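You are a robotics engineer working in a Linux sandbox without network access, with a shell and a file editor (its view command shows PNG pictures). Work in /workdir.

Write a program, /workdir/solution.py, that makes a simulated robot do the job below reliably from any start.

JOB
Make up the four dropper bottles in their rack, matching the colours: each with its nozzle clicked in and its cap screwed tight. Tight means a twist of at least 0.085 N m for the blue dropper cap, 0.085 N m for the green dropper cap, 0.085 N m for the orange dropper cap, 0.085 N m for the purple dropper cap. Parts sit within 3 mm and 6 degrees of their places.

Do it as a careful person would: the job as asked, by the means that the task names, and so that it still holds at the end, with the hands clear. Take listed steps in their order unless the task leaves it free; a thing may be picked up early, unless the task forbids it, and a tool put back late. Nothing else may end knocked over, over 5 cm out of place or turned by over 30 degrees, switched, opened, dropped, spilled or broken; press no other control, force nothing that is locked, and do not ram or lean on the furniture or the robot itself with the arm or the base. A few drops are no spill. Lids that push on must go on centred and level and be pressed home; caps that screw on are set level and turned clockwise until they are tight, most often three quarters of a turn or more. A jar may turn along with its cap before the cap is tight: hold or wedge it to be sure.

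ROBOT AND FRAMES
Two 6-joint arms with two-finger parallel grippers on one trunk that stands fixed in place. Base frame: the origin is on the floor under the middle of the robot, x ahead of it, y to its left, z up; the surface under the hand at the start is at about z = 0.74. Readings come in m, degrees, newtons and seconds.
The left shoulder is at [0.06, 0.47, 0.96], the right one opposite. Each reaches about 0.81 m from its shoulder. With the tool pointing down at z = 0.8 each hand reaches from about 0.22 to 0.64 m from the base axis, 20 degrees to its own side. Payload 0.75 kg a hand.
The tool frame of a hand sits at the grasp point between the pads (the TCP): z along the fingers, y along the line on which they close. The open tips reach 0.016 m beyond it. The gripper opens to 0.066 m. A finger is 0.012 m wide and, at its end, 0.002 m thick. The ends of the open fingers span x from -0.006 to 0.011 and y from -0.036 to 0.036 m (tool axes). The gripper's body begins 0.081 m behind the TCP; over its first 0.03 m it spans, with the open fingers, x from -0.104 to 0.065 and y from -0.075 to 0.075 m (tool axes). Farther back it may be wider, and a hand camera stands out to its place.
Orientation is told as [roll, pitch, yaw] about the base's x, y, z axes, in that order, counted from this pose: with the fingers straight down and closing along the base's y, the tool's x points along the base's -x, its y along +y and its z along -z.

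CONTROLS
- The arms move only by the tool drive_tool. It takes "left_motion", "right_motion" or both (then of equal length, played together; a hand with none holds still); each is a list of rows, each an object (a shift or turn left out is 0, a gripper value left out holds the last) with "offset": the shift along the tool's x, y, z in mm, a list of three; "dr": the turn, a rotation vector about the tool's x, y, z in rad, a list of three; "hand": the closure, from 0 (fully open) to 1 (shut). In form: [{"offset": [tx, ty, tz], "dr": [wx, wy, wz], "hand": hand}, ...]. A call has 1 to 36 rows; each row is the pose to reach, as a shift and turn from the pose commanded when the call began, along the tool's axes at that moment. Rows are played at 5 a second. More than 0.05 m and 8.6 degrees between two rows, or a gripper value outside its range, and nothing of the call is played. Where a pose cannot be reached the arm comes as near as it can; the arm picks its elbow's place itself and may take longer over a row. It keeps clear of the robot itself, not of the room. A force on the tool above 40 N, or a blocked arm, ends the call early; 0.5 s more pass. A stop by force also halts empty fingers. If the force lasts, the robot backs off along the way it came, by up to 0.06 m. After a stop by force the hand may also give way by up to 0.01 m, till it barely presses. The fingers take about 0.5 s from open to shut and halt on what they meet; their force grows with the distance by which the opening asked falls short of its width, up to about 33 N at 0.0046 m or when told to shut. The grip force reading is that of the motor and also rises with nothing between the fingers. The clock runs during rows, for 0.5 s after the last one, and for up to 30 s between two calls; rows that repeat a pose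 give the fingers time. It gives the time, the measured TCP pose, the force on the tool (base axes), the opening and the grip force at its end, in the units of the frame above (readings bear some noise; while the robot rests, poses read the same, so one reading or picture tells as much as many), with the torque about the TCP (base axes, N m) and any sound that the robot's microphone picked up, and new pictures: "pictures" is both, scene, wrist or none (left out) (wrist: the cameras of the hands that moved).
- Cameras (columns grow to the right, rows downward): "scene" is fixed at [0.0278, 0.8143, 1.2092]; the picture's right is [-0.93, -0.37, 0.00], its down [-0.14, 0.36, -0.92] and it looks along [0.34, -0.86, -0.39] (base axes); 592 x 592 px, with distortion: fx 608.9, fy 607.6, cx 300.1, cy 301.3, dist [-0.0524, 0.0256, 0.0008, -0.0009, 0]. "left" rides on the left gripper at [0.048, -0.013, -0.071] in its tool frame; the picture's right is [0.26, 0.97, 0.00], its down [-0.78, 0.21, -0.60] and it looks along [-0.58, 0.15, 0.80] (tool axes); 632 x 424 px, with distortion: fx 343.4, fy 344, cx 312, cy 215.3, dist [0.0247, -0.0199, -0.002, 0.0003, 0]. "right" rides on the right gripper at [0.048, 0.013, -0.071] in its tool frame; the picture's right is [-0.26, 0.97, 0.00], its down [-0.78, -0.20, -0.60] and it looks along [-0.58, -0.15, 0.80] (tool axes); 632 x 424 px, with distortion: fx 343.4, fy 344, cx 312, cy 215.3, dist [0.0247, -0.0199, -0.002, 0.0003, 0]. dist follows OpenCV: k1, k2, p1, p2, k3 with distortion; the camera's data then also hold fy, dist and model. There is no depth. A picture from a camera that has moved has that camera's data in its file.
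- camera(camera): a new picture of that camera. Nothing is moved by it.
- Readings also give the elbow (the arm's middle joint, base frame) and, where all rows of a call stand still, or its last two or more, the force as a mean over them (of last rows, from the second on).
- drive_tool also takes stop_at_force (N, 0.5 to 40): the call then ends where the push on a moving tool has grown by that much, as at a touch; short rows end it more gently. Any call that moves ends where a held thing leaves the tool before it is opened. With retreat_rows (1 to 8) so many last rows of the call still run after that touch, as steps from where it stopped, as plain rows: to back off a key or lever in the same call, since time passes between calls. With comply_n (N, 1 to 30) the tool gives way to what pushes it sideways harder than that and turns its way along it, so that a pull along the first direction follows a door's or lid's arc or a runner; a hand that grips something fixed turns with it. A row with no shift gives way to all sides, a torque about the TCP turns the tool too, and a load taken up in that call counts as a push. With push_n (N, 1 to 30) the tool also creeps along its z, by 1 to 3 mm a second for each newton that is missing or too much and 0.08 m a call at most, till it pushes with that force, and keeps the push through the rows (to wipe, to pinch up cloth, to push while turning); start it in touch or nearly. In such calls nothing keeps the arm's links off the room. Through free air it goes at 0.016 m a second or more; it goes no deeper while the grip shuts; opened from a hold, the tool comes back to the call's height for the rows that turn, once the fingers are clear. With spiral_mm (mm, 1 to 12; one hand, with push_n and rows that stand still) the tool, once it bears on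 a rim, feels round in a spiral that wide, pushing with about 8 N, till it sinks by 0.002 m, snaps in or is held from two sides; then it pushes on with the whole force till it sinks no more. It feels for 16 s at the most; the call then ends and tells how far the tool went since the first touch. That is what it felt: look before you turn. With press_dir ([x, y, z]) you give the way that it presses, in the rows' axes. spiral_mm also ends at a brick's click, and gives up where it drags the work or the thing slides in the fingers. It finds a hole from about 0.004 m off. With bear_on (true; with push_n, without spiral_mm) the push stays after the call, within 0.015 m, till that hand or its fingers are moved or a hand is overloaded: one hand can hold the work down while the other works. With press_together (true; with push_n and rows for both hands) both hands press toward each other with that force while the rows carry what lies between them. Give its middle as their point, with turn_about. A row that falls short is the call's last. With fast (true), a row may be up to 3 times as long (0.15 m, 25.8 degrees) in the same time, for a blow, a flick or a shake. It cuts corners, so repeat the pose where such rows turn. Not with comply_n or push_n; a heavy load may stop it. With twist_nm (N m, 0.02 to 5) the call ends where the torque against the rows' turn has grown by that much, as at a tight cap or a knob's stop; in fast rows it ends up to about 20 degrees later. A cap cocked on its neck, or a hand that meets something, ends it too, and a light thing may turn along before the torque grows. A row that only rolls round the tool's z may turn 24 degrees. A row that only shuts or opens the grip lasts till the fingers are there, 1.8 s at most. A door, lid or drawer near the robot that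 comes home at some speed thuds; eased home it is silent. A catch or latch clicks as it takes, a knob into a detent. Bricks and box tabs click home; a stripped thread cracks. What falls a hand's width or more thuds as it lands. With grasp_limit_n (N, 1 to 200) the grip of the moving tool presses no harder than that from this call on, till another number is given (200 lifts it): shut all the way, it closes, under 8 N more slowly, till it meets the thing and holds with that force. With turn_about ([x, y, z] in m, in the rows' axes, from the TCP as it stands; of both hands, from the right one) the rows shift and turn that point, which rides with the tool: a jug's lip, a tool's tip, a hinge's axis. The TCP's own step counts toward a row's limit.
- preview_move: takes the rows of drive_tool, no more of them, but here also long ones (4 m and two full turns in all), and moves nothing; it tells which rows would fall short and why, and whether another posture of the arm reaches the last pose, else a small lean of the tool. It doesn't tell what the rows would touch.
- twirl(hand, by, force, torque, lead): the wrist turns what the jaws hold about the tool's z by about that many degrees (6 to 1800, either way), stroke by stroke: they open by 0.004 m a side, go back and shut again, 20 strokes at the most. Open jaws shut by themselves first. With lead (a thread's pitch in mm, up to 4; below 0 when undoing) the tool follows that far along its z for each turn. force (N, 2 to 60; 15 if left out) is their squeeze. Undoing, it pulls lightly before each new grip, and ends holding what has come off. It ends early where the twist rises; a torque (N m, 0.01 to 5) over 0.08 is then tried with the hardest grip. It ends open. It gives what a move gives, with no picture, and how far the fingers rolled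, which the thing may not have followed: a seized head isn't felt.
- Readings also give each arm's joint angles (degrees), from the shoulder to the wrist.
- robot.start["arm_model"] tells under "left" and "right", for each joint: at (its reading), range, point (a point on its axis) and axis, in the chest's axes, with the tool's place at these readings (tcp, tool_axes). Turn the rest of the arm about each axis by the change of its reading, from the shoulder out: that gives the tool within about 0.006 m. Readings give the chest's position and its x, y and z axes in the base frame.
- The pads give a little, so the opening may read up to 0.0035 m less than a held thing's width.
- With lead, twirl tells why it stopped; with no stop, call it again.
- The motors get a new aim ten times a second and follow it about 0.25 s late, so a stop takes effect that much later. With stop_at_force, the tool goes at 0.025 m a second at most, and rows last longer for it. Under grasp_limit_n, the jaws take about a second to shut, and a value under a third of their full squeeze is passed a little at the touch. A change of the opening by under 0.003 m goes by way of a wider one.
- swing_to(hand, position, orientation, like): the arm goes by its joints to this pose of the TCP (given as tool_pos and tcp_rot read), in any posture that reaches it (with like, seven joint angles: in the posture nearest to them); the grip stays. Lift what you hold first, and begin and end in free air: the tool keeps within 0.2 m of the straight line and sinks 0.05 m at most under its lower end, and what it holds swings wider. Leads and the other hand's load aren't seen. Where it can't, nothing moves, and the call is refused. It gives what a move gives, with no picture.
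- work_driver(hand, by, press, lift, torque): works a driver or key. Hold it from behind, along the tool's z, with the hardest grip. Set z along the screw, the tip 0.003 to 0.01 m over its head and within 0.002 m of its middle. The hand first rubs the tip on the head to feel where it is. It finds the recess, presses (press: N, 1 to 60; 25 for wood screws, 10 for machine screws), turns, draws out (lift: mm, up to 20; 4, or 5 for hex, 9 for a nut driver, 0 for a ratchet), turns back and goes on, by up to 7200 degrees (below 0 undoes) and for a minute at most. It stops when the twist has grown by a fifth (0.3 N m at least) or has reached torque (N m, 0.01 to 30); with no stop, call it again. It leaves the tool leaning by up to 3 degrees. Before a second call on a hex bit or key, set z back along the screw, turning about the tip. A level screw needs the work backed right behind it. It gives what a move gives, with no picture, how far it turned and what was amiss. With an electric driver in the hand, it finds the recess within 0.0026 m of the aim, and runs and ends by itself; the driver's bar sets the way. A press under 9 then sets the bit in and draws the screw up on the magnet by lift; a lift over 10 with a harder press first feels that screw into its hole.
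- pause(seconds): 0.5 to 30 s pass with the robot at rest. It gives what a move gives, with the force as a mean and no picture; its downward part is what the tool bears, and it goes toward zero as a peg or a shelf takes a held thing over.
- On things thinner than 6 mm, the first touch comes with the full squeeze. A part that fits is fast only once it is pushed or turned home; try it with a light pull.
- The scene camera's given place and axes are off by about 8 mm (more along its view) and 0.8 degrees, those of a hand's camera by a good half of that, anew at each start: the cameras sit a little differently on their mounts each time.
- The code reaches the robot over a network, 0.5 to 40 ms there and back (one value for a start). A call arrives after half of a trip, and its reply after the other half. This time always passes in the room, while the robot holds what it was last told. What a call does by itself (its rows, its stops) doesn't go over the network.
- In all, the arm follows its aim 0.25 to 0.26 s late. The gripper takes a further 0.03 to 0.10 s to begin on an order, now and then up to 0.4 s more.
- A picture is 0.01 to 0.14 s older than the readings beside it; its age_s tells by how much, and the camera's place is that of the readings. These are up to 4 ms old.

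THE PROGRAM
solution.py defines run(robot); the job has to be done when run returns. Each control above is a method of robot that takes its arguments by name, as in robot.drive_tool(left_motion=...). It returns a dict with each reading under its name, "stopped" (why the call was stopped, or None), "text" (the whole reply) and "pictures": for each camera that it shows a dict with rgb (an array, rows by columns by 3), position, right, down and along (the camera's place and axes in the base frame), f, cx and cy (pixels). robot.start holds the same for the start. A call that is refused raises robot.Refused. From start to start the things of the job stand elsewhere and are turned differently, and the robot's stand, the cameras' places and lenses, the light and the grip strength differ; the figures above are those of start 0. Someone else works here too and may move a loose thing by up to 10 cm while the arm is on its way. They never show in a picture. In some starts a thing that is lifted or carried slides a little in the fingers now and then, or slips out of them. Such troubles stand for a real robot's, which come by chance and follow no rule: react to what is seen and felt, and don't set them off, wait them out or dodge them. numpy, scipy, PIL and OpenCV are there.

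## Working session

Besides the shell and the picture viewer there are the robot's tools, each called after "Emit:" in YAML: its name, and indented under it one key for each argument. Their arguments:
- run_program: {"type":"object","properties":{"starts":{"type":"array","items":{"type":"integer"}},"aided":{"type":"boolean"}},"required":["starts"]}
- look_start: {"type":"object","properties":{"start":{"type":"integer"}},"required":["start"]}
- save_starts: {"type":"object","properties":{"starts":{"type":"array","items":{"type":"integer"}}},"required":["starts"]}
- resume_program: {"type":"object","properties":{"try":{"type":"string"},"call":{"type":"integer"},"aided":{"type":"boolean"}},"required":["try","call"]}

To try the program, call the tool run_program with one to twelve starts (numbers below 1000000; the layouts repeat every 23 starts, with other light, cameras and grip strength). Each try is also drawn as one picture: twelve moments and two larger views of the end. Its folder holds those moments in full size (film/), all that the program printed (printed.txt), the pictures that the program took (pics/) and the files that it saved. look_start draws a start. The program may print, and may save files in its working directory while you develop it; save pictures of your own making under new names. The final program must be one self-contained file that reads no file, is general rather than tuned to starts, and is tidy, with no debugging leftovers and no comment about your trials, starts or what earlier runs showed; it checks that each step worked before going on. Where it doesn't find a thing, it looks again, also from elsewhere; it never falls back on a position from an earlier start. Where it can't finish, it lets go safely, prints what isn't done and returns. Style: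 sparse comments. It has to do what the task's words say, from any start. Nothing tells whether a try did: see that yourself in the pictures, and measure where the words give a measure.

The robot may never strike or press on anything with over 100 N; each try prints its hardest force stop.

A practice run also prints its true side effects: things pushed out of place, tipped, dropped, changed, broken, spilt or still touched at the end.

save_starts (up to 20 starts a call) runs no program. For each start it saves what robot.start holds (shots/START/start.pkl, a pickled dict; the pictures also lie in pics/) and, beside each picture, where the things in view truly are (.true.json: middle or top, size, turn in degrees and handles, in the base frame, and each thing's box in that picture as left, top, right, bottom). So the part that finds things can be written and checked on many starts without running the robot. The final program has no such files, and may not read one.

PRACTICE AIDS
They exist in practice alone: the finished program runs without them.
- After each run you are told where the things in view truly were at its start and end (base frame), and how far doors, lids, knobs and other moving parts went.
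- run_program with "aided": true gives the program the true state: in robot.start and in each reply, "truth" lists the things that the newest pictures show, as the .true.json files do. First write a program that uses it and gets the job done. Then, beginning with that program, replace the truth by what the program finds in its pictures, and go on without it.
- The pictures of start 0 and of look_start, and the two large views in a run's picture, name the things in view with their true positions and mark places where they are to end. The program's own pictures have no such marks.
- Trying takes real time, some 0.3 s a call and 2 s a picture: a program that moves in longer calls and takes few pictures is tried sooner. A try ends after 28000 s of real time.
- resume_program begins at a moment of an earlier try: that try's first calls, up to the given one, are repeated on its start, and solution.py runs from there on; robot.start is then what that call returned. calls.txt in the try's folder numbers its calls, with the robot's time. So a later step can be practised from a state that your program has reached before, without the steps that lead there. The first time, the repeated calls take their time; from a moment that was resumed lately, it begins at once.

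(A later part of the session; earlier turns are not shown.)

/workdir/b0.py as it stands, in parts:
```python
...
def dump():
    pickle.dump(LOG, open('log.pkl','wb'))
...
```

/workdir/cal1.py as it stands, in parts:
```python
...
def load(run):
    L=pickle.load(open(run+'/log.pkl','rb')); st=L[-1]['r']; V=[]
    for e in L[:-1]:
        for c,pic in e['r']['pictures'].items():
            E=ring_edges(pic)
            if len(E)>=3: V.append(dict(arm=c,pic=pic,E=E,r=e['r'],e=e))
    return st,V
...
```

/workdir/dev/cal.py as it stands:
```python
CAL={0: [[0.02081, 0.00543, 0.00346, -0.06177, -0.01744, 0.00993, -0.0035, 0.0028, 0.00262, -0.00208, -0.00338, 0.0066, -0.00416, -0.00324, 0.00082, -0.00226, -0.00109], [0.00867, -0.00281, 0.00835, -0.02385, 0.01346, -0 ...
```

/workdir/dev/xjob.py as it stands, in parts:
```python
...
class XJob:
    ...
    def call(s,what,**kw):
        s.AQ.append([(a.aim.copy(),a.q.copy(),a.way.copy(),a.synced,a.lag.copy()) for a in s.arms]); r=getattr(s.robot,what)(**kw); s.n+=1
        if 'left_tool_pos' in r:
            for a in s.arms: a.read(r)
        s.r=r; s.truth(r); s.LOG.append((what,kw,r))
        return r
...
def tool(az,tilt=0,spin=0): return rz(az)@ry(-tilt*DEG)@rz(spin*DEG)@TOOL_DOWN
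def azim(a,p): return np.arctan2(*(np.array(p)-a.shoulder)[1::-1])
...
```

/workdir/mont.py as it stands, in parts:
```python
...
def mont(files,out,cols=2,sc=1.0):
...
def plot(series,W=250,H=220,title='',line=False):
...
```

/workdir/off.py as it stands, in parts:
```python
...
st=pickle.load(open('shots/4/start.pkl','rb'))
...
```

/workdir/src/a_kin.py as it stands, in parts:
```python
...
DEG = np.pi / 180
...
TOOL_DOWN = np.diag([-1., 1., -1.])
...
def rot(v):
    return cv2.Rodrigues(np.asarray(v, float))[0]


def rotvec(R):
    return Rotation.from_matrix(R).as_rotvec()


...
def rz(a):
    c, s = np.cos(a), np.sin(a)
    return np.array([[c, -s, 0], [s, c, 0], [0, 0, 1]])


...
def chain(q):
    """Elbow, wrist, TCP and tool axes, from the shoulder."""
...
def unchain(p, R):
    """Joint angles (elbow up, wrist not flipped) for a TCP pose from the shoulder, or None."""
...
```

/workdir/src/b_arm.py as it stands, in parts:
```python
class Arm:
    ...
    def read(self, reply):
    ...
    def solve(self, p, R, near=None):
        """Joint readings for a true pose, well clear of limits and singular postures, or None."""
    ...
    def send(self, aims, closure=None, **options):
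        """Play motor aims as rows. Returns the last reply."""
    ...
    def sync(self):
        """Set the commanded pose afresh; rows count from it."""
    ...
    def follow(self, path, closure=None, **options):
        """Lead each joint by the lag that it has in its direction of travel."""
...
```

View /workdir/v/m.png

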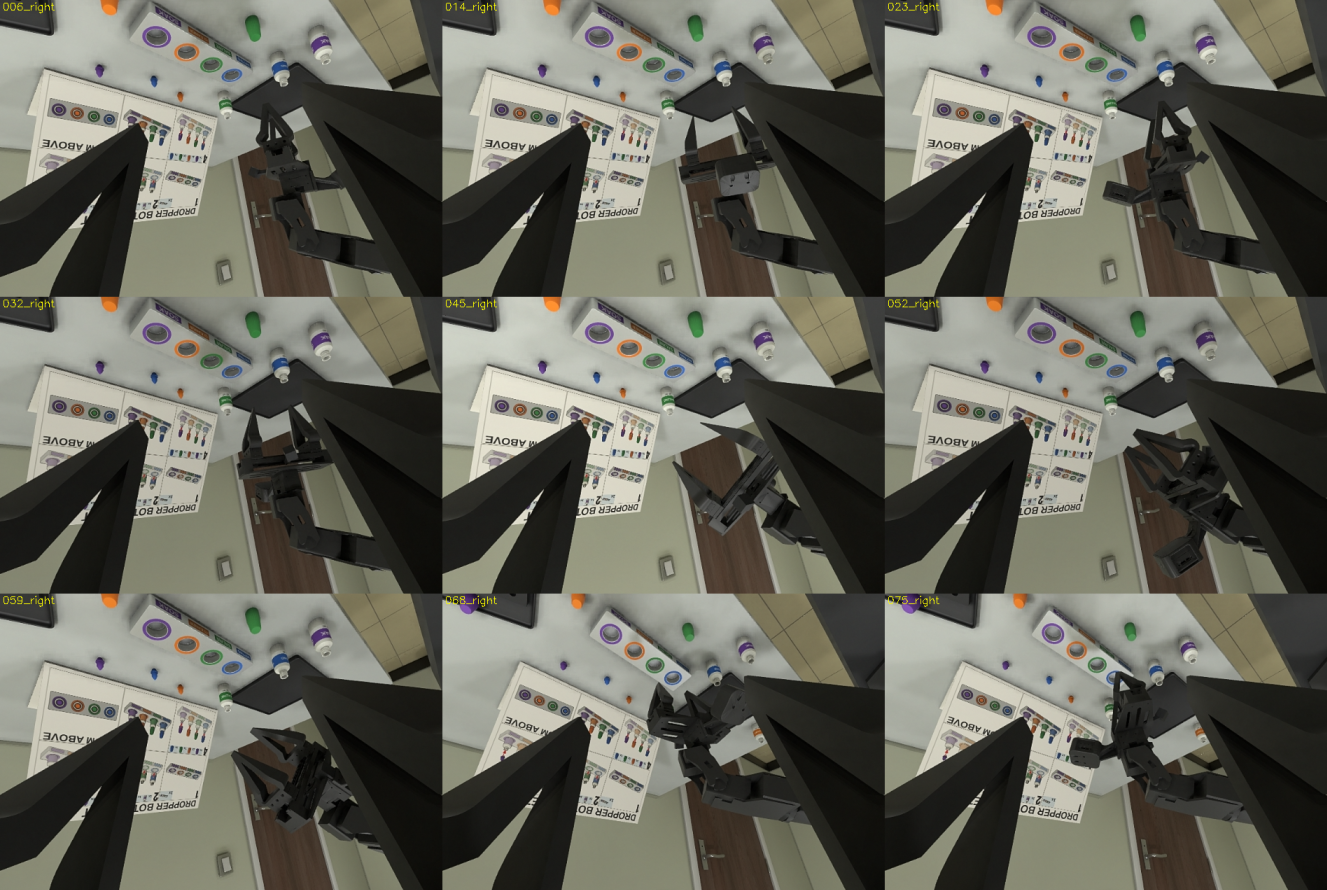

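```bash
cd /workdir; cat dev/e6.py dev/xjob.py; cat off.py; ls runs/011_start4; ls runs/011_start4/pics | head -80 | tr '\n' ' '
```

```text
def run(robot):
    J=XJob(robot,CAL[4]); L,Rr=J.arms; L.sync(); Rr.sync(); V=[]
    def shot():
        pic=robot.camera(camera='right')['pictures']['right']; V.append((pic,Rr.camera(Rr.q),L.pose(),L.width))
    def jmove(a,p,R):
        q=a.solve(np.array(p),R); assert q is not None,(p,R); a.follow([q]); P(J.r['stopped'],'out of reach' in J.r['text'])
    jmove(Rr,[.27,-.15,1.02],tool(57*DEG,35))
    for s in range(-160,161,20):
        jmove(L,[.40,.14,.89],tool(-44*DEG,0,s)); shot()
    for s in range(160,-161,-40):
        jmove(L,[.40,.06,.96],tool(-50*DEG,45,s)); shot()
    jmove(Rr,[.27,-.13,1.16],tool(57*DEG,20))
    for s in range(-160,161,40):
        jmove(L,[.42,.08,.88],tool(-47*DEG,10,s)); shot()
    pickle.dump(V,open('views.pkl','wb'))
import pickle, sys
np.set_printoptions(precision=2,suppress=True,linewidth=170)
OUT=open('out.txt','w')
def P(*a): print(*a,file=OUT,flush=True)
class XJob:
    def __init__(s,robot,cal):
        s.robot=robot; s.arms=[Arm(s,'left'),Arm(s,'right')]; s.r=robot.start; s.T={}; s.n=0; s.LOG=[]; s.AQ=[]; s.truth(robot.start)
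        for a,e in zip(s.arms,cal): a.set_errors(np.array(e))
    def truth(s,r):
        for t in r.get('truth') or []: s.T[t['name'].replace(' dropper','')]=t
    def call(s,what,**kw):
        s.AQ.append([(a.aim.copy(),a.q.copy(),a.way.copy(),a.synced,a.lag.copy()) for a in s.arms]); r=getattr(s.robot,what)(**kw); s.n+=1
        if 'left_tool_pos' in r:
            for a in s.arms: a.read(r)
        s.r=r; s.truth(r); s.LOG.append((what,kw,r))
        return r
    def say(s,tag,a,*names):
        p,R=a.pose(); r=s.r
        ex={k:v for k,v in r.items() if not k.startswith(('left_','right_','chest','truth','pictures','text','clock','arm_m')) and 'joints allow' not in k and v}
        P(f"[{s.n}] {tag} t={r.get('clock')} p={(p*1000).round(1)} z={(R[:,2]/DEG)[:2].round(1)} q6={a.q[5]/DEG:.0f} F={a.force} T={a.torque} w={a.width} ff={r.get(a.name+'_finger_force')}",ex or '',*[(s.T[n]['centre'],s.T[n]['yaw'],s.T[n]['tilt']) for n in names])
def tool(az,tilt=0,spin=0): return rz(az)@ry(-tilt*DEG)@rz(spin*DEG)@TOOL_DOWN
def azim(a,p): return np.arctan2(*(np.array(p)-a.shoulder)[1::-1])
def goto(a,p,R,step=0.03,**kw):
    path=a.line(np.array(p,float),R,step=step); assert path is not None,(p,R)
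    return a.follow(path,**kw)
import types,pickle
exec(open('src/a_kin.py').read()+open('src/b_arm.py').read()+open('dev/cal.py').read())
np.set_printoptions(precision=2,suppress=True,linewidth=170)
def tool(az,tilt=0,spin=0): return rz(az)@ry(-tilt*DEG)@rz(spin*DEG)@TOOL_DOWN
st=pickle.load(open('shots/4/start.pkl','rb'))
job=types.SimpleNamespace(robot=types.SimpleNamespace(start=st)); L,Rr=Arm(job,'left'),Arm(job,'right')
calls.txt
film
film.png
out.txt
pics
printed.txt
solution.py
views.pkl
000_left.json 000_left.png 000_right.json 000_right.png 000_scene.json 000_scene.png 006_right.json 006_right.png 008_right.json 008_right.png 010_right.json 010_right.png 012_right.json 012_right.png 014_right.json 014_right.png 017_right.json 017_right.png 019_right.json 019_right.png 021_right.json 021_right.png 023_right.json 023_right.png 025_right.json 025_right.png 028_right.json 028_right.png 030_right.json 030_right.png 032_right.json 032_right.png 034_right.json 034_right.png 036_right.json 036_right.png 039_right.json 039_right.png 041_right.json 041_right.png 043_right.json 043_right.png 045_right.json 045_right.png 048_right.json 048_right.png 050_right.json 050_right.png 052_right.json 052_right.png 055_right.json 055_right.png 057_right.json 057_right.png 059_right.json 059_right.png 062_right.json 062_right.png 065_right.json 065_right.png 068_right.json 068_right.png 070_right.json 070_right.png 072_right.json 072_right.png 075_right.json 075_right.png 077_right.json 077_right.png 079_right.json 079_right.png 082_right.json 082_right.png 084_right.json 084_right.png 
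```

```bash
cd /workdir; cat > carve.py <<'EOF'
from off import *
from mont import mont
V=pickle.load(open('runs/011_start4/views.pkl','rb'))
g=np.mgrid[-0.13:0.13:0.003,-0.11:0.11:0.003,-0.22:0.03:0.003]; sh=g.shape[1:]; X=g.reshape(3,-1).T
cnt=np.zeros(len(X)); 
K=np.array([[343.4,0,312],[0,344,215.3],[0,0,1]])
ms=[]
for pic,(cp,cR),(p,R),w in V:
    im=pic['rgb'].astype(int); gray=im.max(2); sat=im.max(2)-im.min(2)
    m=((gray<88)&(sat<16)).astype(np.uint8); m=cv2.dilate(m,np.ones((3,3),np.uint8))
    ms.append(np.dstack([m*255]*3))
    W=(p+X@R.T-cp)@cR
    uv=W[:,:2]/W[:,2:]; r2=(uv**2).sum(1); d=pic['dist']; uv=uv*(1+d[0]*r2+d[1]*r2**2)[:,None]
    u=np.round(uv[:,0]*pic['f']+pic['cx']).astype(int); v=np.round(uv[:,1]*pic['fy']+pic['cy']).astype(int)
    ok=(u>=0)&(u<632)&(v>=0)&(v<424)&(W[:,2]>0.02)&(r2<1.5)
    cnt[ok]+=m[v[ok],u[ok]]==0
occ=(cnt<=1).reshape(sh)
np.save('v/occ.npy',occ)
def show(a): 
    a=np.kron(a.astype(np.uint8)*255,np.ones((6,6),np.uint8)); return np.dstack([a]*3)
A=[show(occ.any(1).T),show(occ.any(0).T)]
out=np.hstack(A).copy()
cv2.imwrite('v/c.png',out)
xs=g[0,:,0,0];ys=g[1,0,:,0];zs=g[2,0,0,:]
for k in range(len(zs)-1,-1,-3):
    o=occ[:,:,k]
    if o.any(): print(f"z={zs[k]*1000:.0f} x {xs[o.any(1)].min()*1000:.0f}..{xs[o.any(1)].max()*1000:.0f} y {ys[o.any(0)].min()*1000:.0f}..{ys[o.any(0)].max()*1000:.0f}")
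sl=[show(occ[:,:,k].T) for k in [np.argmin(abs(zs-z)) for z in (-.02,-.05,-.07,-.085,-.1,-.115,-.13,-.15,-.18)]]
mont(sl,'v/c2.png',3,0.7)
EOF
python3 carve.py
```

```text
z=11 x -4..8 y -38..37
z=2 x -7..11 y -41..43
z=-7 x -13..14 y -44..46
z=-16 x -16..17 y -50..49
z=-25 x -19..17 y -53..55
z=-34 x -22..20 y -56..58
z=-43 x -25..26 y -59..58
z=-52 x -28..29 y -62..61
z=-61 x -25..23 y -68..64
z=-70 x -25..26 y -71..76
z=-79 x -31..62 y -77..76
z=-88 x -40..59 y -80..76
z=-97 x -106..32 y -77..76
z=-106 x -112..20 y -26..22
z=-115 x -115..14 y -29..25
z=-124 x -106..11 y -32..25
z=-133 x -85..20 y -26..25
z=-142 x -19..14 y -14..25
z=-151 x -16..14 y -14..19
z=-160 x -22..20 y -20..22
z=-169 x -19..17 y -20..22
z=-178 x -22..20 y -20..19
z=-187 x -25..23 y -23..22
z=-196 x -22..23 y -23..22
z=-205 x -22..23 y -23..22
z=-214 x -16..17 y -17..16
```

View /workdir/v/c.png

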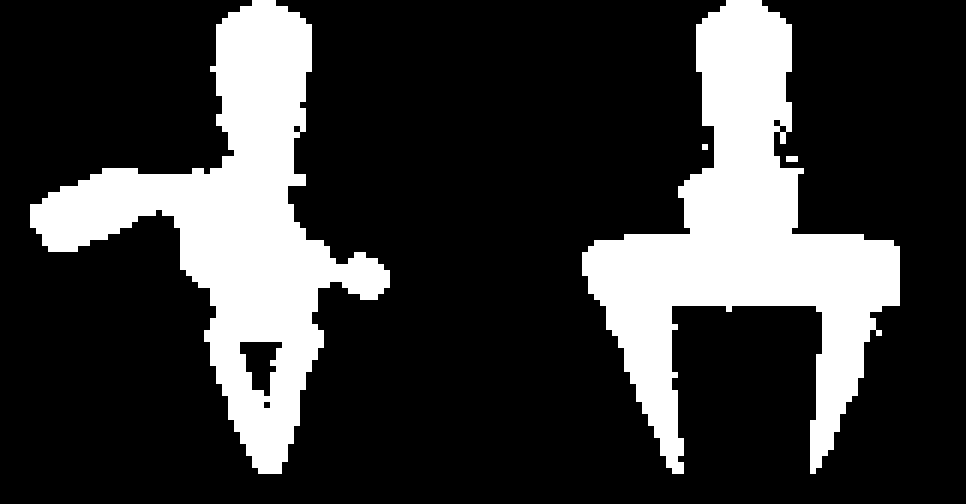

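View /workdir/v/c2.png

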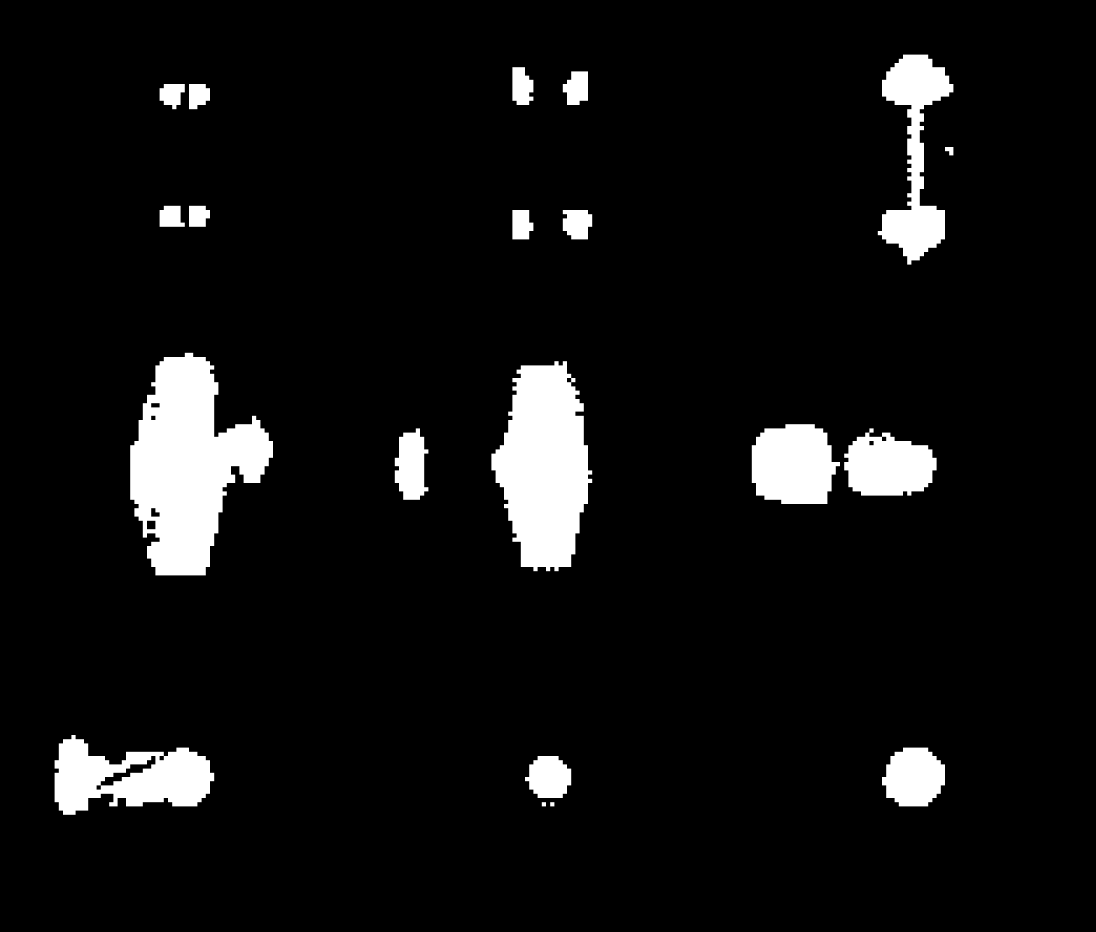

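```bash
cd /workdir; cat > dev/e7.py <<'EOF'
def run(robot):
    J=XJob(robot,CAL[4]); L,Rr=J.arms; Rr.sync(); a=Rr; D=[]
    for p,t in (([.40,-.08,.90],0),([.50,.02,.88],40)):
        q=a.solve(np.array(p),tool(azim(a,p),t)); a.follow([q])
        base=a.aim.copy(); amp=np.array([.5,1.6,.9,.7,.7,.7])*DEG
        seq=list(np.arange(0,1.01,.05))+list(np.arange(.95,-1.01,-.05))+list(np.arange(-.95,.6,.05))
        for s in seq:
            a.send([base+amp*s]); D.append((0,a.aim.copy(),a.q.copy(),a.force,a.torque))
        for k in range(6):
            a.send([a.aim]); D.append((1,a.aim.copy(),a.q.copy(),a.force,a.torque))
    pickle.dump(D,open('d.pkl','wb'))
EOF
cat > mk.sh <<'EOF'
cat src/a_kin.py src/b_arm.py dev/cal.py dev/xjob.py dev/$1.py > solution.py
EOF
sh mk.sh e7; cat mont.py; cat dev/e4.py
```

```text
import sys,cv2,numpy as np
def mont(files,out,cols=2,sc=1.0):
    ims=[cv2.imread(f) if isinstance(f,str) else f for f in files]
    h=max(i.shape[0] for i in ims); w=max(i.shape[1] for i in ims)
    ims=[cv2.copyMakeBorder(i,0,h-i.shape[0],0,w-i.shape[1],cv2.BORDER_CONSTANT) for i in ims]
    for i,f in zip(ims,files):
        if isinstance(f,str): cv2.putText(i,f.split('/')[-1][:-4],(3,14),0,.5,(0,255,255),1)
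    while len(ims)%cols: ims.append(ims[0]*0)
    m=np.vstack([np.hstack(ims[i:i+cols]) for i in range(0,len(ims),cols)])
    if sc!=1: m=cv2.resize(m,None,fx=sc,fy=sc,interpolation=cv2.INTER_AREA if sc<1 else cv2.INTER_CUBIC)
    cv2.imwrite(out,m)
if __name__=='__main__':
    mont(sys.argv[4:],sys.argv[1],int(sys.argv[2]),float(sys.argv[3]))
PAL=[(200,0,0),(0,150,0),(0,0,220),(0,150,200),(160,0,160),(120,120,0),(0,0,0),(120,120,120)]
def plot(series,W=250,H=220,title='',line=False):
    im=np.full((H,W,3),255,np.uint8)
    X=np.concatenate([s[0] for s in series]);Y=np.concatenate([s[1] for s in series])
    x0,x1,y0,y1=X.min(),X.max()+1e-9,Y.min(),Y.max()+1e-9
    P=lambda x,y:(int(10+(x-x0)/(x1-x0)*(W-20)),int(H-20-(y-y0)/(y1-y0)*(H-40)))
    cv2.line(im,P(x0,0),P(x1,0),(200,200,200)); cv2.line(im,P(0,y0),P(0,y1),(200,200,200))
    for k,(x,y) in enumerate(series):
        pts=[P(a,b) for a,b in zip(x,y)]
        for p in pts: cv2.circle(im,p,2,PAL[k%8],-1)
        if line: cv2.polylines(im,[np.array(pts)],False,PAL[k%8])
    cv2.putText(im,f'{title} y[{y0:.2f},{y1:.2f}]',(2,12),0,.4,(0,0,0)); cv2.putText(im,f'x[{x0:.2f},{x1:.2f}]',(2,H-4),0,.4,(0,0,0))
    cv2.rectangle(im,(0,0),(W-1,H-1),(0,0,0))
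    return im
def pick(J,a,name,dz,R,w,force):
    for k in range(2):
        c=np.array(J.T[name]['centre']); g=c+[0,0,dz]
        goto(a,g+[0,0,0.07],R,closure=1-w/.066,pictures='wrist')
    goto(a,g+[0,0,0.025],R,step=.012); m=a.settle(g+[0,0,.025],R); J.say(f'hover {m*1000}',a,name)
    goto(a,g,R,step=.008); J.say('down',a); m=a.settle(g,R); J.say(f'at {m*1000}',a,name)
    a.grip(0,force); J.say('grip',a,name)
    goto(a,g+[0,0,.09],R,pictures='wrist'); J.say('lift',a,name)
    p,A=a.pose(); P('in hand',A.T@(J.T[name]['centre']-p)*1000)
    return R.T@(c-g)
def run(robot):
    J=XJob(robot,CAL[4])
    try: body(J)
    finally: pickle.dump((J.LOG,J.AQ),open('log.pkl','wb'))
def body(J):
    L,Rr=J.arms; L.sync(); Rr.sync()
    goto(Rr,[.28,-.35,1.0],tool(0))
    well=np.array([.463,.049+.029,.762]); az=azim(L,well)
    R=tool(azim(L,J.T['green bottle']['centre']))
    off=pick(J,L,'green bottle',0.016,R,.05,20)
    R=tool(az); p=well+[0,0,.034]-R@off
    goto(L,p+[0,0,.03],R); goto(L,p+[0,0,.005],R,step=.008); m=L.settle(p+[0,0,.005],R); L.send([L.aim],pictures='wrist'); J.say(f'over {m*1000}',L,'green bottle')
    for k in range(1,8):
        goto(L,p+[0,0,.005-k*.004],R); J.say('ins',L,'green bottle','dropper rack')
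    for k in range(3):
        L.send([L.aim+[0,0,0,0,0,20*DEG]]); J.say('twist',L,'green bottle','dropper rack')
    L.grip(.05); J.say('open',L,'green bottle')
    p,R=L.pose(); goto(L,p+[0,0,.08],R,pictures='wrist'); J.say('up',L,'green bottle')
    R=tool(azim(L,J.T['green nozzle']['centre']),12)
    off=pick(J,L,'green nozzle',0.012,R,.035,20)
    neck=np.array(J.T['green bottle']['centre'])+[0,0,.034]
    R2=tool(az,12); p=neck+[0,0,.022]
    goto(L,p+[0,0,.03],R2,pictures='wrist'); a,A=L.pose(); off=A.T@(J.T['green nozzle']['centre']-a); p=neck+[0,0,.012]-R2@off
    goto(L,p+[0,0,.012],R2,step=.008);m=L.settle(p+[0,0,.004],R2); L.send([L.aim],pictures='wrist'); J.say(f'over {m*1000}',L,'green nozzle','green bottle')
    for k in range(1,5):
        goto(L,p+[0,0,.004-k*.002],R2); J.say('ins',L,'green nozzle','green bottle')
    for k in range(8):
        Jc=L.jacobian(L.q); L.send([L.aim+Jc[:3].T@[0,0,-3.]/L.STIFFNESS]); J.say('press',L,'green nozzle','green bottle')
    L.send([L.aim],pictures='wrist')
    L.send([L.q+L.lag.mean(0)]); J.say('relax',L,'green nozzle','green bottle')
    L.grip(.04); J.say('open',L,'green nozzle','green bottle')
    p,R=L.pose(); goto(L,p+[0,0,.05],R,pictures='wrist'); J.say('up',L,'green nozzle','green bottle')
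    R=tool(azim(L,J.T['green cap']['centre']))
    off=pick(J,L,'green cap',0.006,R,.045,20)
    neck=np.array(J.T['green bottle']['centre'])+[0,0,.034]
    R2=tool(az,0,120); p=neck+[0,0,.024]
    goto(L,p+[0,0,.04],tool(az)); goto(L,p+[0,0,.04],R2,pictures='wrist'); a,A=L.pose(); off=A.T@(J.T['green cap']['centre']-a); p=neck+[0,0,.018]-R2@off
    m=L.settle(p+[0,0,.02],R2); J.say(f'over {m*1000}',L,'green cap','green bottle')
    for k in range(1,9):
        goto(L,p+[0,0,.02-k*.004],R2); J.say('ins',L,'green cap','green bottle')
    L.send([L.aim],pictures='wrist')
    for k in range(12):
        L.send([L.aim+[0,0,0,0,0,20*DEG]]*3); J.say('twist',L,'green cap','green bottle')
    L.send([L.aim],pictures='wrist')
```

Emit:
run_program:
  starts: [4]

```text
start 4: the program ran to its end; ended at 148 s after 199 calls; force stops 0; side effects: none; picture: runs/012_start4/film.png
truly, at the start (base frame, m): dropper rack middle [0.463, 0.049, 0.751], turned -90.0 degrees; blue dropper bottle middle [0.388, 0.194, 0.774], turned -1.0 degrees; green dropper bottle middle [0.545, 0.198, 0.774], turned 35.0 degrees; orange dropper bottle middle [0.446, 0.514, 0.774], turned 62.0 degrees; purple dropper bottle middle [0.307, 0.2, 0.774], turned -166.0 degrees; blue dropper nozzle middle [0.577, 0.024, 0.752], turned -136.0 degrees; blue dropper cap middle [0.462, -0.259, 0.762], turned 116.0 degrees; green dropper nozzle middle [0.34, -0.073, 0.752], turned 56.0 degrees; green dropper cap middle [0.365, 0.081, 0.758], turned 152.0 degrees; orange dropper nozzle middle [0.597, 0.103, 0.752], turned 156.0 degrees; orange dropper cap middle [0.448, -0.116, 0.758], turned -164.0 degrees; purple dropper nozzle middle [0.6, -0.073, 0.752], turned -139.0 degrees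; purple dropper cap middle [0.568, -0.248, 0.762], turned -69.0 degrees; job tray middle [0.475, 0.347, 0.746], turned -90.0 degrees; job tray middle [0.485, -0.277, 0.748], turned -74.0 degrees
truly, at the end (base frame, m): dropper rack middle [0.463, 0.049, 0.751], turned -90.0 degrees; blue dropper bottle middle [0.388, 0.194, 0.774], turned -1.0 degrees; green dropper bottle middle [0.545, 0.198, 0.774], turned 35.0 degrees; orange dropper bottle middle [0.446, 0.514, 0.774], turned 62.0 degrees; purple dropper bottle middle [0.307, 0.2, 0.774], turned -166.0 degrees; blue dropper nozzle middle [0.577, 0.024, 0.752], turned -136.0 degrees; green dropper nozzle middle [0.34, -0.073, 0.752], turned 56.0 degrees; green dropper cap middle [0.365, 0.081, 0.758], turned 152.0 degrees; orange dropper nozzle middle [0.597, 0.103, 0.752], turned 156.0 degrees; orange dropper cap middle [0.448, -0.116, 0.758], turned -164.0 degrees; purple dropper nozzle middle [0.6, -0.073, 0.752], turned -139.0 degrees; leaflet middle [0.743, 0.065, 0.873], turned -89.0 degrees; job tray middle [0.485, -0.277, 0.748], turned -74.0 degrees; job tray middle [0.475, 0.347, 0.746], turned -90.0 degrees
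```

```bash
cd /workdir; cat > t1.py <<'EOF'
import pickle,numpy as np
from mont import *
D=pickle.load(open('runs/012_start4/d.pkl','rb')); n=len(D)//2; ims=[]
for h in (0,1):
    A=np.degrees([d[1] for d in D[h*n:(h+1)*n]]); Q=np.degrees([d[2] for d in D[h*n:(h+1)*n]])
    for j in range(6): ims.append(plot([(A[:,j]-A[0,j],Q[:,j]-A[0,j])],420,300,f'j{j}',True))
mont(ims,'v/p.png',3)
EOF
python3 t1.py
```

```text
(no output)
```

View /workdir/v/p.png

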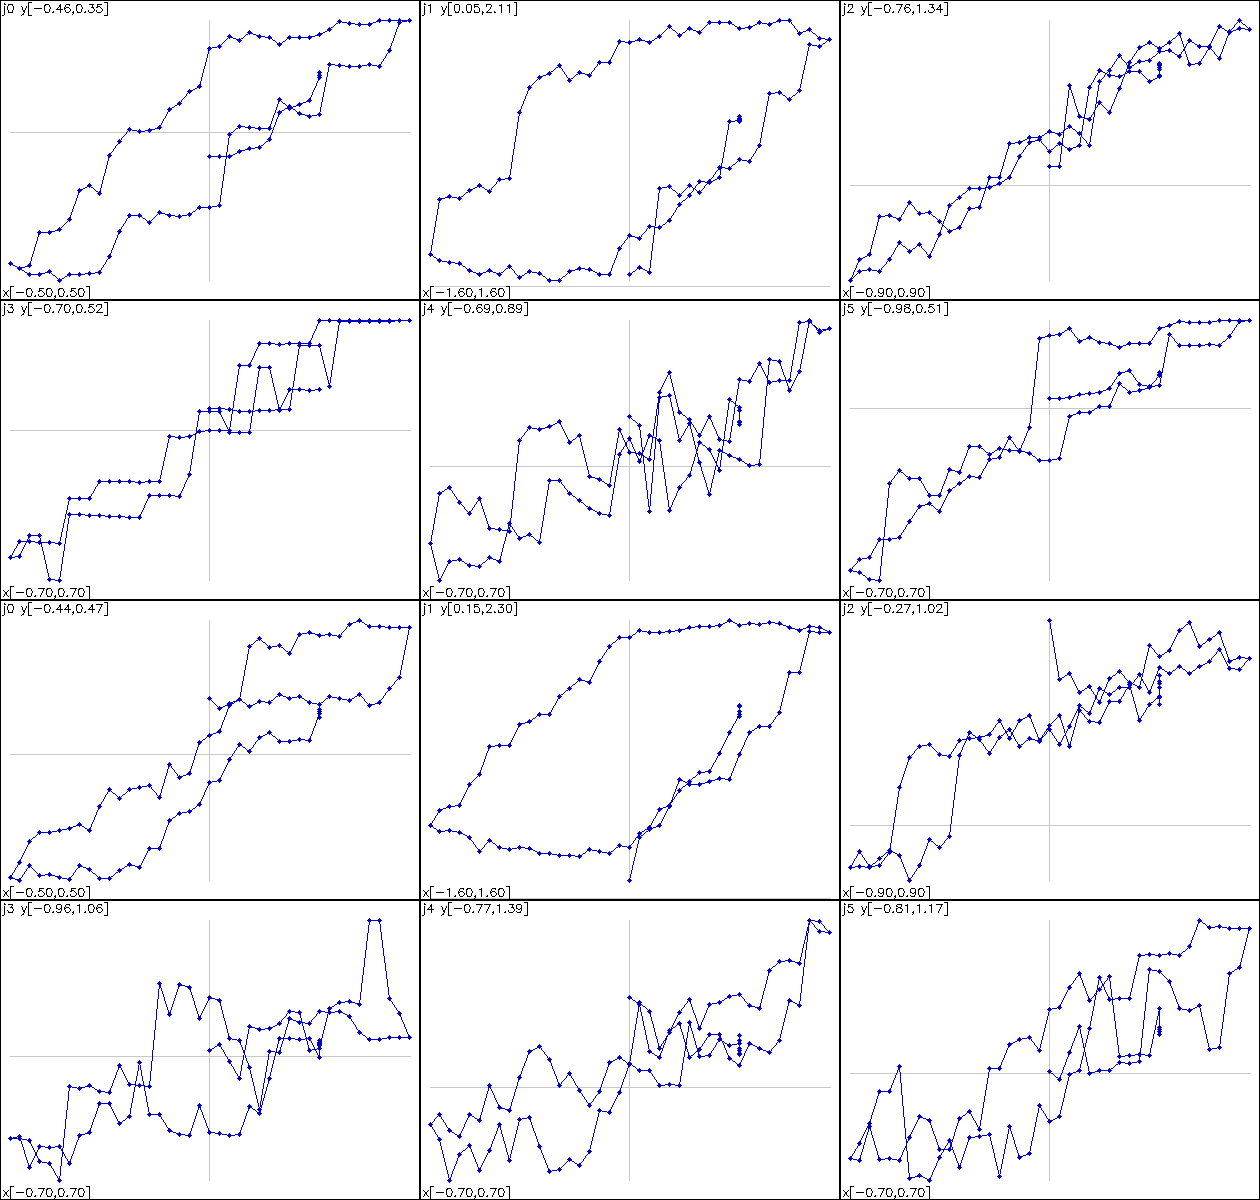

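```bash
cd /workdir; cat > t1.py <<'EOF'
from off import *
from mont import *
D=pickle.load(open('runs/012_start4/d.pkl','rb')); n=len(D)//2; ims=[]
for h in (0,1):
    d=D[h*n:(h+1)*n]
    A=[chain(x[1]) for x in d]; Q=[chain(x[2]) for x in d]
    Z=rz(d[0][1][0]); p0,R0=A[0][2:]
    f=lambda C:np.array([np.r_[Z.T@(c[2]-p0)*1000,Z.T@rotvec(c[3]@R0.T)/DEG] for c in C])
    a,q=f(A),f(Q); t=np.arange(len(a))
    for j in range(6): ims.append(plot([(t,a[:,j]),(t,q[:,j])],420,250,'rad tan z rx ry rz'.split()[j],True))
mont(ims,'v/p.png',3)
LOG,AQ=pickle.load(open('runs/008_start4/log.pkl','rb'))
print({k:v for k,v in LOG[20][2].items() if k.startswith('left')}); print(LOG[20][2]['text'])
EOF
python3 t1.py
```

```text
{'left_tool_pos': [0.4622, 0.0778, 0.8136], 'left_tcp_rot': [-0.5, -0.1, -45.5], 'left_contact_force': [-10.1, 9.4, 1.8], 'left_wrist_torque': [-0.19, 0.02, 0.03], 'left_grip_width': 0.029, 'left_finger_force': 17.9, 'left_joint angles': [44.1, 52.2, 0.0, 54.0, 0.5, 73.7, -1.6], 'left_elbow': [0.2588, 0.2791, 1.0944], "left joints allow a turn about the tool's z of": [170.0, -170.0]}
clock: 23.5
left_tool_pos: [0.4622, 0.0778, 0.8136]
left_tcp_rot: [-0.5, -0.1, -45.5]
left_contact_force: [-10.1, 9.4, 1.8]
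left_wrist_torque: [-0.19, 0.02, 0.03]
left_grip_width: 0.029
left_finger_force: 17.9
left_joint angles: [44.1, 52.2, 0.0, 54.0, 0.5, 73.7, -1.6]
left_elbow: [0.2588, 0.2791, 1.0944]
right_tool_pos: [0.2791, -0.3547, 1.0053]
right_tcp_rot: [-0.1, 0.2, -0.2]
right_contact_force: [4.0, 1.9, 1.1]
right_wrist_torque: [-0.07, 0.11, -0.01]
right_grip_width: 0.0661
right_finger_force: 0.0
right_joint angles: [27.8, -19.8, 0.0, 120.9, 0.0, 79.3, 27.9]
right_elbow: [0.0206, -0.4925, 1.2619]
left joints allow a turn about the tool's z of: [170.0, -170.0]
chest position: [0.0, -0.0, 0.9601]
chest axes: [[1.0, 0.0, 0.0], [0.0, 1.0, 0.0], [0.0, 0.0, 1.0]]
```

View /workdir/v/p.png

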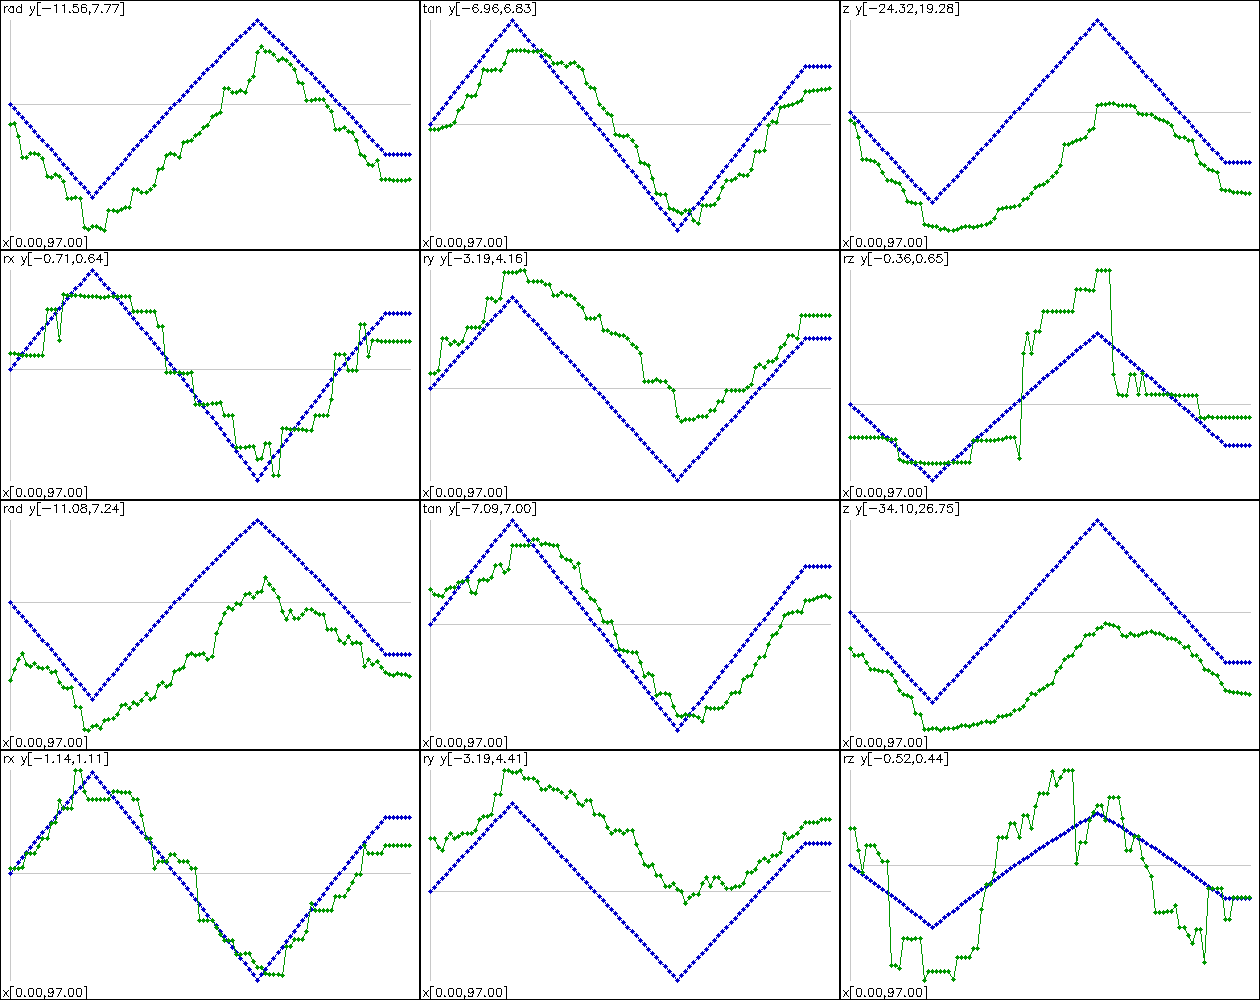

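```bash
cd /workdir; cat > t1.py <<'EOF'
from off import *
LOG,AQ=pickle.load(open('runs/008_start4/log.pkl','rb'))
d1=[];d2=[];d3=[];e1=[];e2=[]
for w,kw,r in LOG:
    if 'left_tool_pos' not in r: continue
    L.read(r); jo=np.array(r['left_joint angles'])[[0,1,3,4,5,6]]*L.signs*DEG
    d1.append((L.q-jo)/DEG); e1.append((chain(jo)[2]+L.shoulder-r['left_tool_pos'])*1000)
    pic=(r.get('pictures') or {}).get('left')
    if pic is not None:
        C=np.c_[pic['right'],pic['down'],pic['along']]; R=rot(rotvec(C))@L.mount_R.T; p=pic['position']-R@L.mount_p
        q=unchain(p-L.shoulder,R); d2.append((q-jo)/DEG); d3.append((q-L.q)/DEG); e2.append((p-r['left_tool_pos'])*1000)
for n,d in (('pose-joints',d1),('cam-joints',d2),('cam-pose',d3),('fk(j)-pos',e1),('cam-pos',e2)): print(n,len(d),np.mean(d,0).round(3),np.std(d,0).round(3))
print(pic if pic is not None else '', [ (k,v) for k,v in st['pictures']['left'].items() if k!='rgb'])
EOF
python3 t1.py
```

```text
pose-joints 122 [ 0.   -0.    0.03 -0.   -0.06 -0.05] [0.04 0.04 0.07 0.05 0.07 0.05]
cam-joints 18 [-0.03 -0.06  0.08  0.02 -0.09 -0.1 ] [0.04 0.1  0.17 0.04 0.06 0.04]
cam-pose 18 [-0.03 -0.04  0.04  0.02 -0.02 -0.05] [0.03 0.1  0.18 0.04 0.1  0.06]
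fk(j)-pos 122 [-0.05  0.02  0.14] [0.27 0.27 0.33]
cam-pos 18 [-0.2  -0.17  0.23] [0.3  0.31 0.17]
{'position': array([0.51, 0.1 , 0.9 ]), 'right': array([ 0.49, -0.87,  0.02]), 'down': array([-0.7 , -0.38,  0.6 ]), 'along': array([-0.52, -0.31, -0.8 ]), 'f': 343.4, 'cx': 312.0, 'cy': 215.3, 'fy': 344.0, 'dist': array([ 0.02, -0.02, -0.  ,  0.  ,  0.  ]), 'model': 'radial', 'age_s': 0.031, 'rgb': array([[[136, 126, 116],
        [135, 127, 115],
        [135, 128, 116],
        ...,
        [153, 145, 132],
        [150, 144, 130],
        [150, 144, 130]],

       [[136, 128, 118],
        [135, 128, 117],
        [134, 128, 117],
        ...,
        [151, 144, 132],
        [151, 144, 132],
        [151, 145, 132]],

       [[135, 129, 118],
        [135, 129, 118],
        [134, 129, 118],
        ...,
        [152, 144, 131],
        [151, 144, 131],
        [151, 144, 131]],

       ...,

       [[ 34,  32,  28],
        [ 34,  31,  27],
        [ 35,  31,  27],
        ...,
        [ 23,  21,  17],
        [ 31,  28,  23],
        [ 32,  28,  23]],

       [[ 34,  31,  27],
        [ 34,  31,  26],
        [ 34,  31,  26],
        ...,
        [ 19,  17,  12],
        [ 28,  25,  20],
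        [ 31,  27,  23]],

       [[ 34,  30,  26],
        [ 35,  32,  27],
        [ 34,  30,  26],
        ...,
        [ 15,  13,   8],
        [ 25,  23,  18],
        [ 30,  28,  23]]], shape=(424, 632, 3), dtype=uint8)} [('position', array([0.28, 0.12, 1.11])), ('right', array([-0.25,  0.97,  0.01])), ('down', array([0.78, 0.2 , 0.59])), ('along', array([ 0.57,  0.16, -0.81])), ('f', 343.4), ('cx', 312.0), ('cy', 215.3), ('fy', 344.0), ('dist', array([ 0.02, -0.02, -0.  ,  0.  ,  0.  ])), ('model', 'radial'), ('age_s', 0.023)]
```

```bash
cd /workdir; cat > dev/e7.py <<'EOF'
def run(robot):
    J=XJob(robot,CAL[4]); L,Rr=J.arms; Rr.sync(); a=Rr; D=[]
    def swing(aim):
        _, _, p, R = chain(aim)
        J.call('swing_to', hand=a.name, position=(p + a.shoulder).tolist(),
                      orientation=Rotation.from_matrix(R @ TOOL_DOWN).as_euler('xyz', degrees=True).tolist(),
                      like=np.insert(aim * a.signs / DEG, 2, 0.).tolist()); a.aim=aim
    for mode in (0,1):
        p,t=[.40,-.08,.90],0
        q=a.solve(np.array(p),tool(azim(a,p),t)); a.follow([q])
        base=a.aim.copy(); amp=np.array([.5,1.6,.9,.7,.7,.7])*DEG
        seq=list(np.arange(0,1.01,.05))+list(np.arange(.95,-1.01,-.05))+list(np.arange(-.95,.6,.05))+[.55]*6
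        for s in seq:
            if mode==0: swing(base+amp*s)
            else: a.send([base+amp*s]*4)
            D.append((0,a.aim.copy(),a.q.copy(),a.force,a.torque))
    pickle.dump(D,open('d.pkl','wb'))
EOF
sh mk.sh e7; cat > t1.py <<'EOF'
from off import *
from mont import *
import sys
D=pickle.load(open(sys.argv[1]+'/d.pkl','rb')); n=len(D)//2; ims=[]
for h in (0,1):
    d=D[h*n:(h+1)*n]
    A=[chain(x[1]) for x in d]; Q=[chain(x[2]) for x in d]
    Z=rz(d[0][1][0]); p0,R0=A[0][2:]
    f=lambda C:np.array([np.r_[Z.T@(c[2]-p0)*1000,Z.T@rotvec(c[3]@R0.T)/DEG] for c in C])
    a,q=f(A),f(Q); t=np.arange(len(a))
    for j in range(6): ims.append(plot([(t,a[:,j]),(t,q[:,j])],400,200,'rad tan z rx ry rz'.split()[j],True))
mont(ims,'v/p.png',3)
EOF
```

```text
(no output)
```

Emit:
run_program:
  starts: [4]

```text
start 4: the program ran to its end; ended at 205 s after 199 calls; force stops 0; side effects: none; picture: runs/013_start4/film.png
truly, at the start (base frame, m): dropper rack middle [0.463, 0.049, 0.751], turned -90.0 degrees; blue dropper bottle middle [0.388, 0.194, 0.774], turned -1.0 degrees; green dropper bottle middle [0.545, 0.198, 0.774], turned 35.0 degrees; orange dropper bottle middle [0.446, 0.514, 0.774], turned 62.0 degrees; purple dropper bottle middle [0.307, 0.2, 0.774], turned -166.0 degrees; blue dropper nozzle middle [0.577, 0.024, 0.752], turned -136.0 degrees; blue dropper cap middle [0.462, -0.259, 0.762], turned 116.0 degrees; green dropper nozzle middle [0.34, -0.073, 0.752], turned 56.0 degrees; green dropper cap middle [0.365, 0.081, 0.758], turned 152.0 degrees; orange dropper nozzle middle [0.597, 0.103, 0.752], turned 156.0 degrees; orange dropper cap middle [0.448, -0.116, 0.758], turned -164.0 degrees; purple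 dropper nozzle middle [0.6, -0.073, 0.752], turned -139.0 degrees; purple dropper cap middle [0.568, -0.248, 0.762], turned -69.0 degrees; job tray middle [0.475, 0.347, 0.746], turned -90.0 degrees; job tray middle [0.485, -0.277, 0.748], turned -74.0 degrees
truly, at the end (base frame, m): dropper rack middle [0.463, 0.049, 0.751], turned -90.0 degrees; blue dropper bottle middle [0.388, 0.194, 0.774], turned -1.0 degrees; green dropper bottle middle [0.545, 0.198, 0.774], turned 35.0 degrees; orange dropper bottle middle [0.446, 0.514, 0.774], turned 62.0 degrees; purple dropper bottle middle [0.307, 0.2, 0.774], turned -166.0 degrees; blue dropper nozzle middle [0.577, 0.024, 0.752], turned -136.0 degrees; green dropper nozzle middle [0.34, -0.073, 0.752], turned 56.0 degrees; green dropper cap middle [0.365, 0.081, 0.758], turned 152.0 degrees; orange dropper nozzle middle [0.597, 0.103, 0.752], turned 156.0 degrees; orange dropper cap middle [0.448, -0.116, 0.758], turned -164.0 degrees; purple dropper nozzle middle [0.6, -0.073, 0.752], turned -139.0 degrees; purple dropper cap middle [0.568, -0.248, 0.762], turned -69.0 degrees; job tray middle [0.485, -0.277, 0.748], turned -74.0 degrees; leaflet middle [0.743, 0.065, 0.873], turned -89.0 degrees; job tray middle [0.475, 0.347, 0.746], turned -90.0 degrees
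```

```bash
cd /workdir; python3 t1.py runs/013_start4
```

```text
(no output)
```

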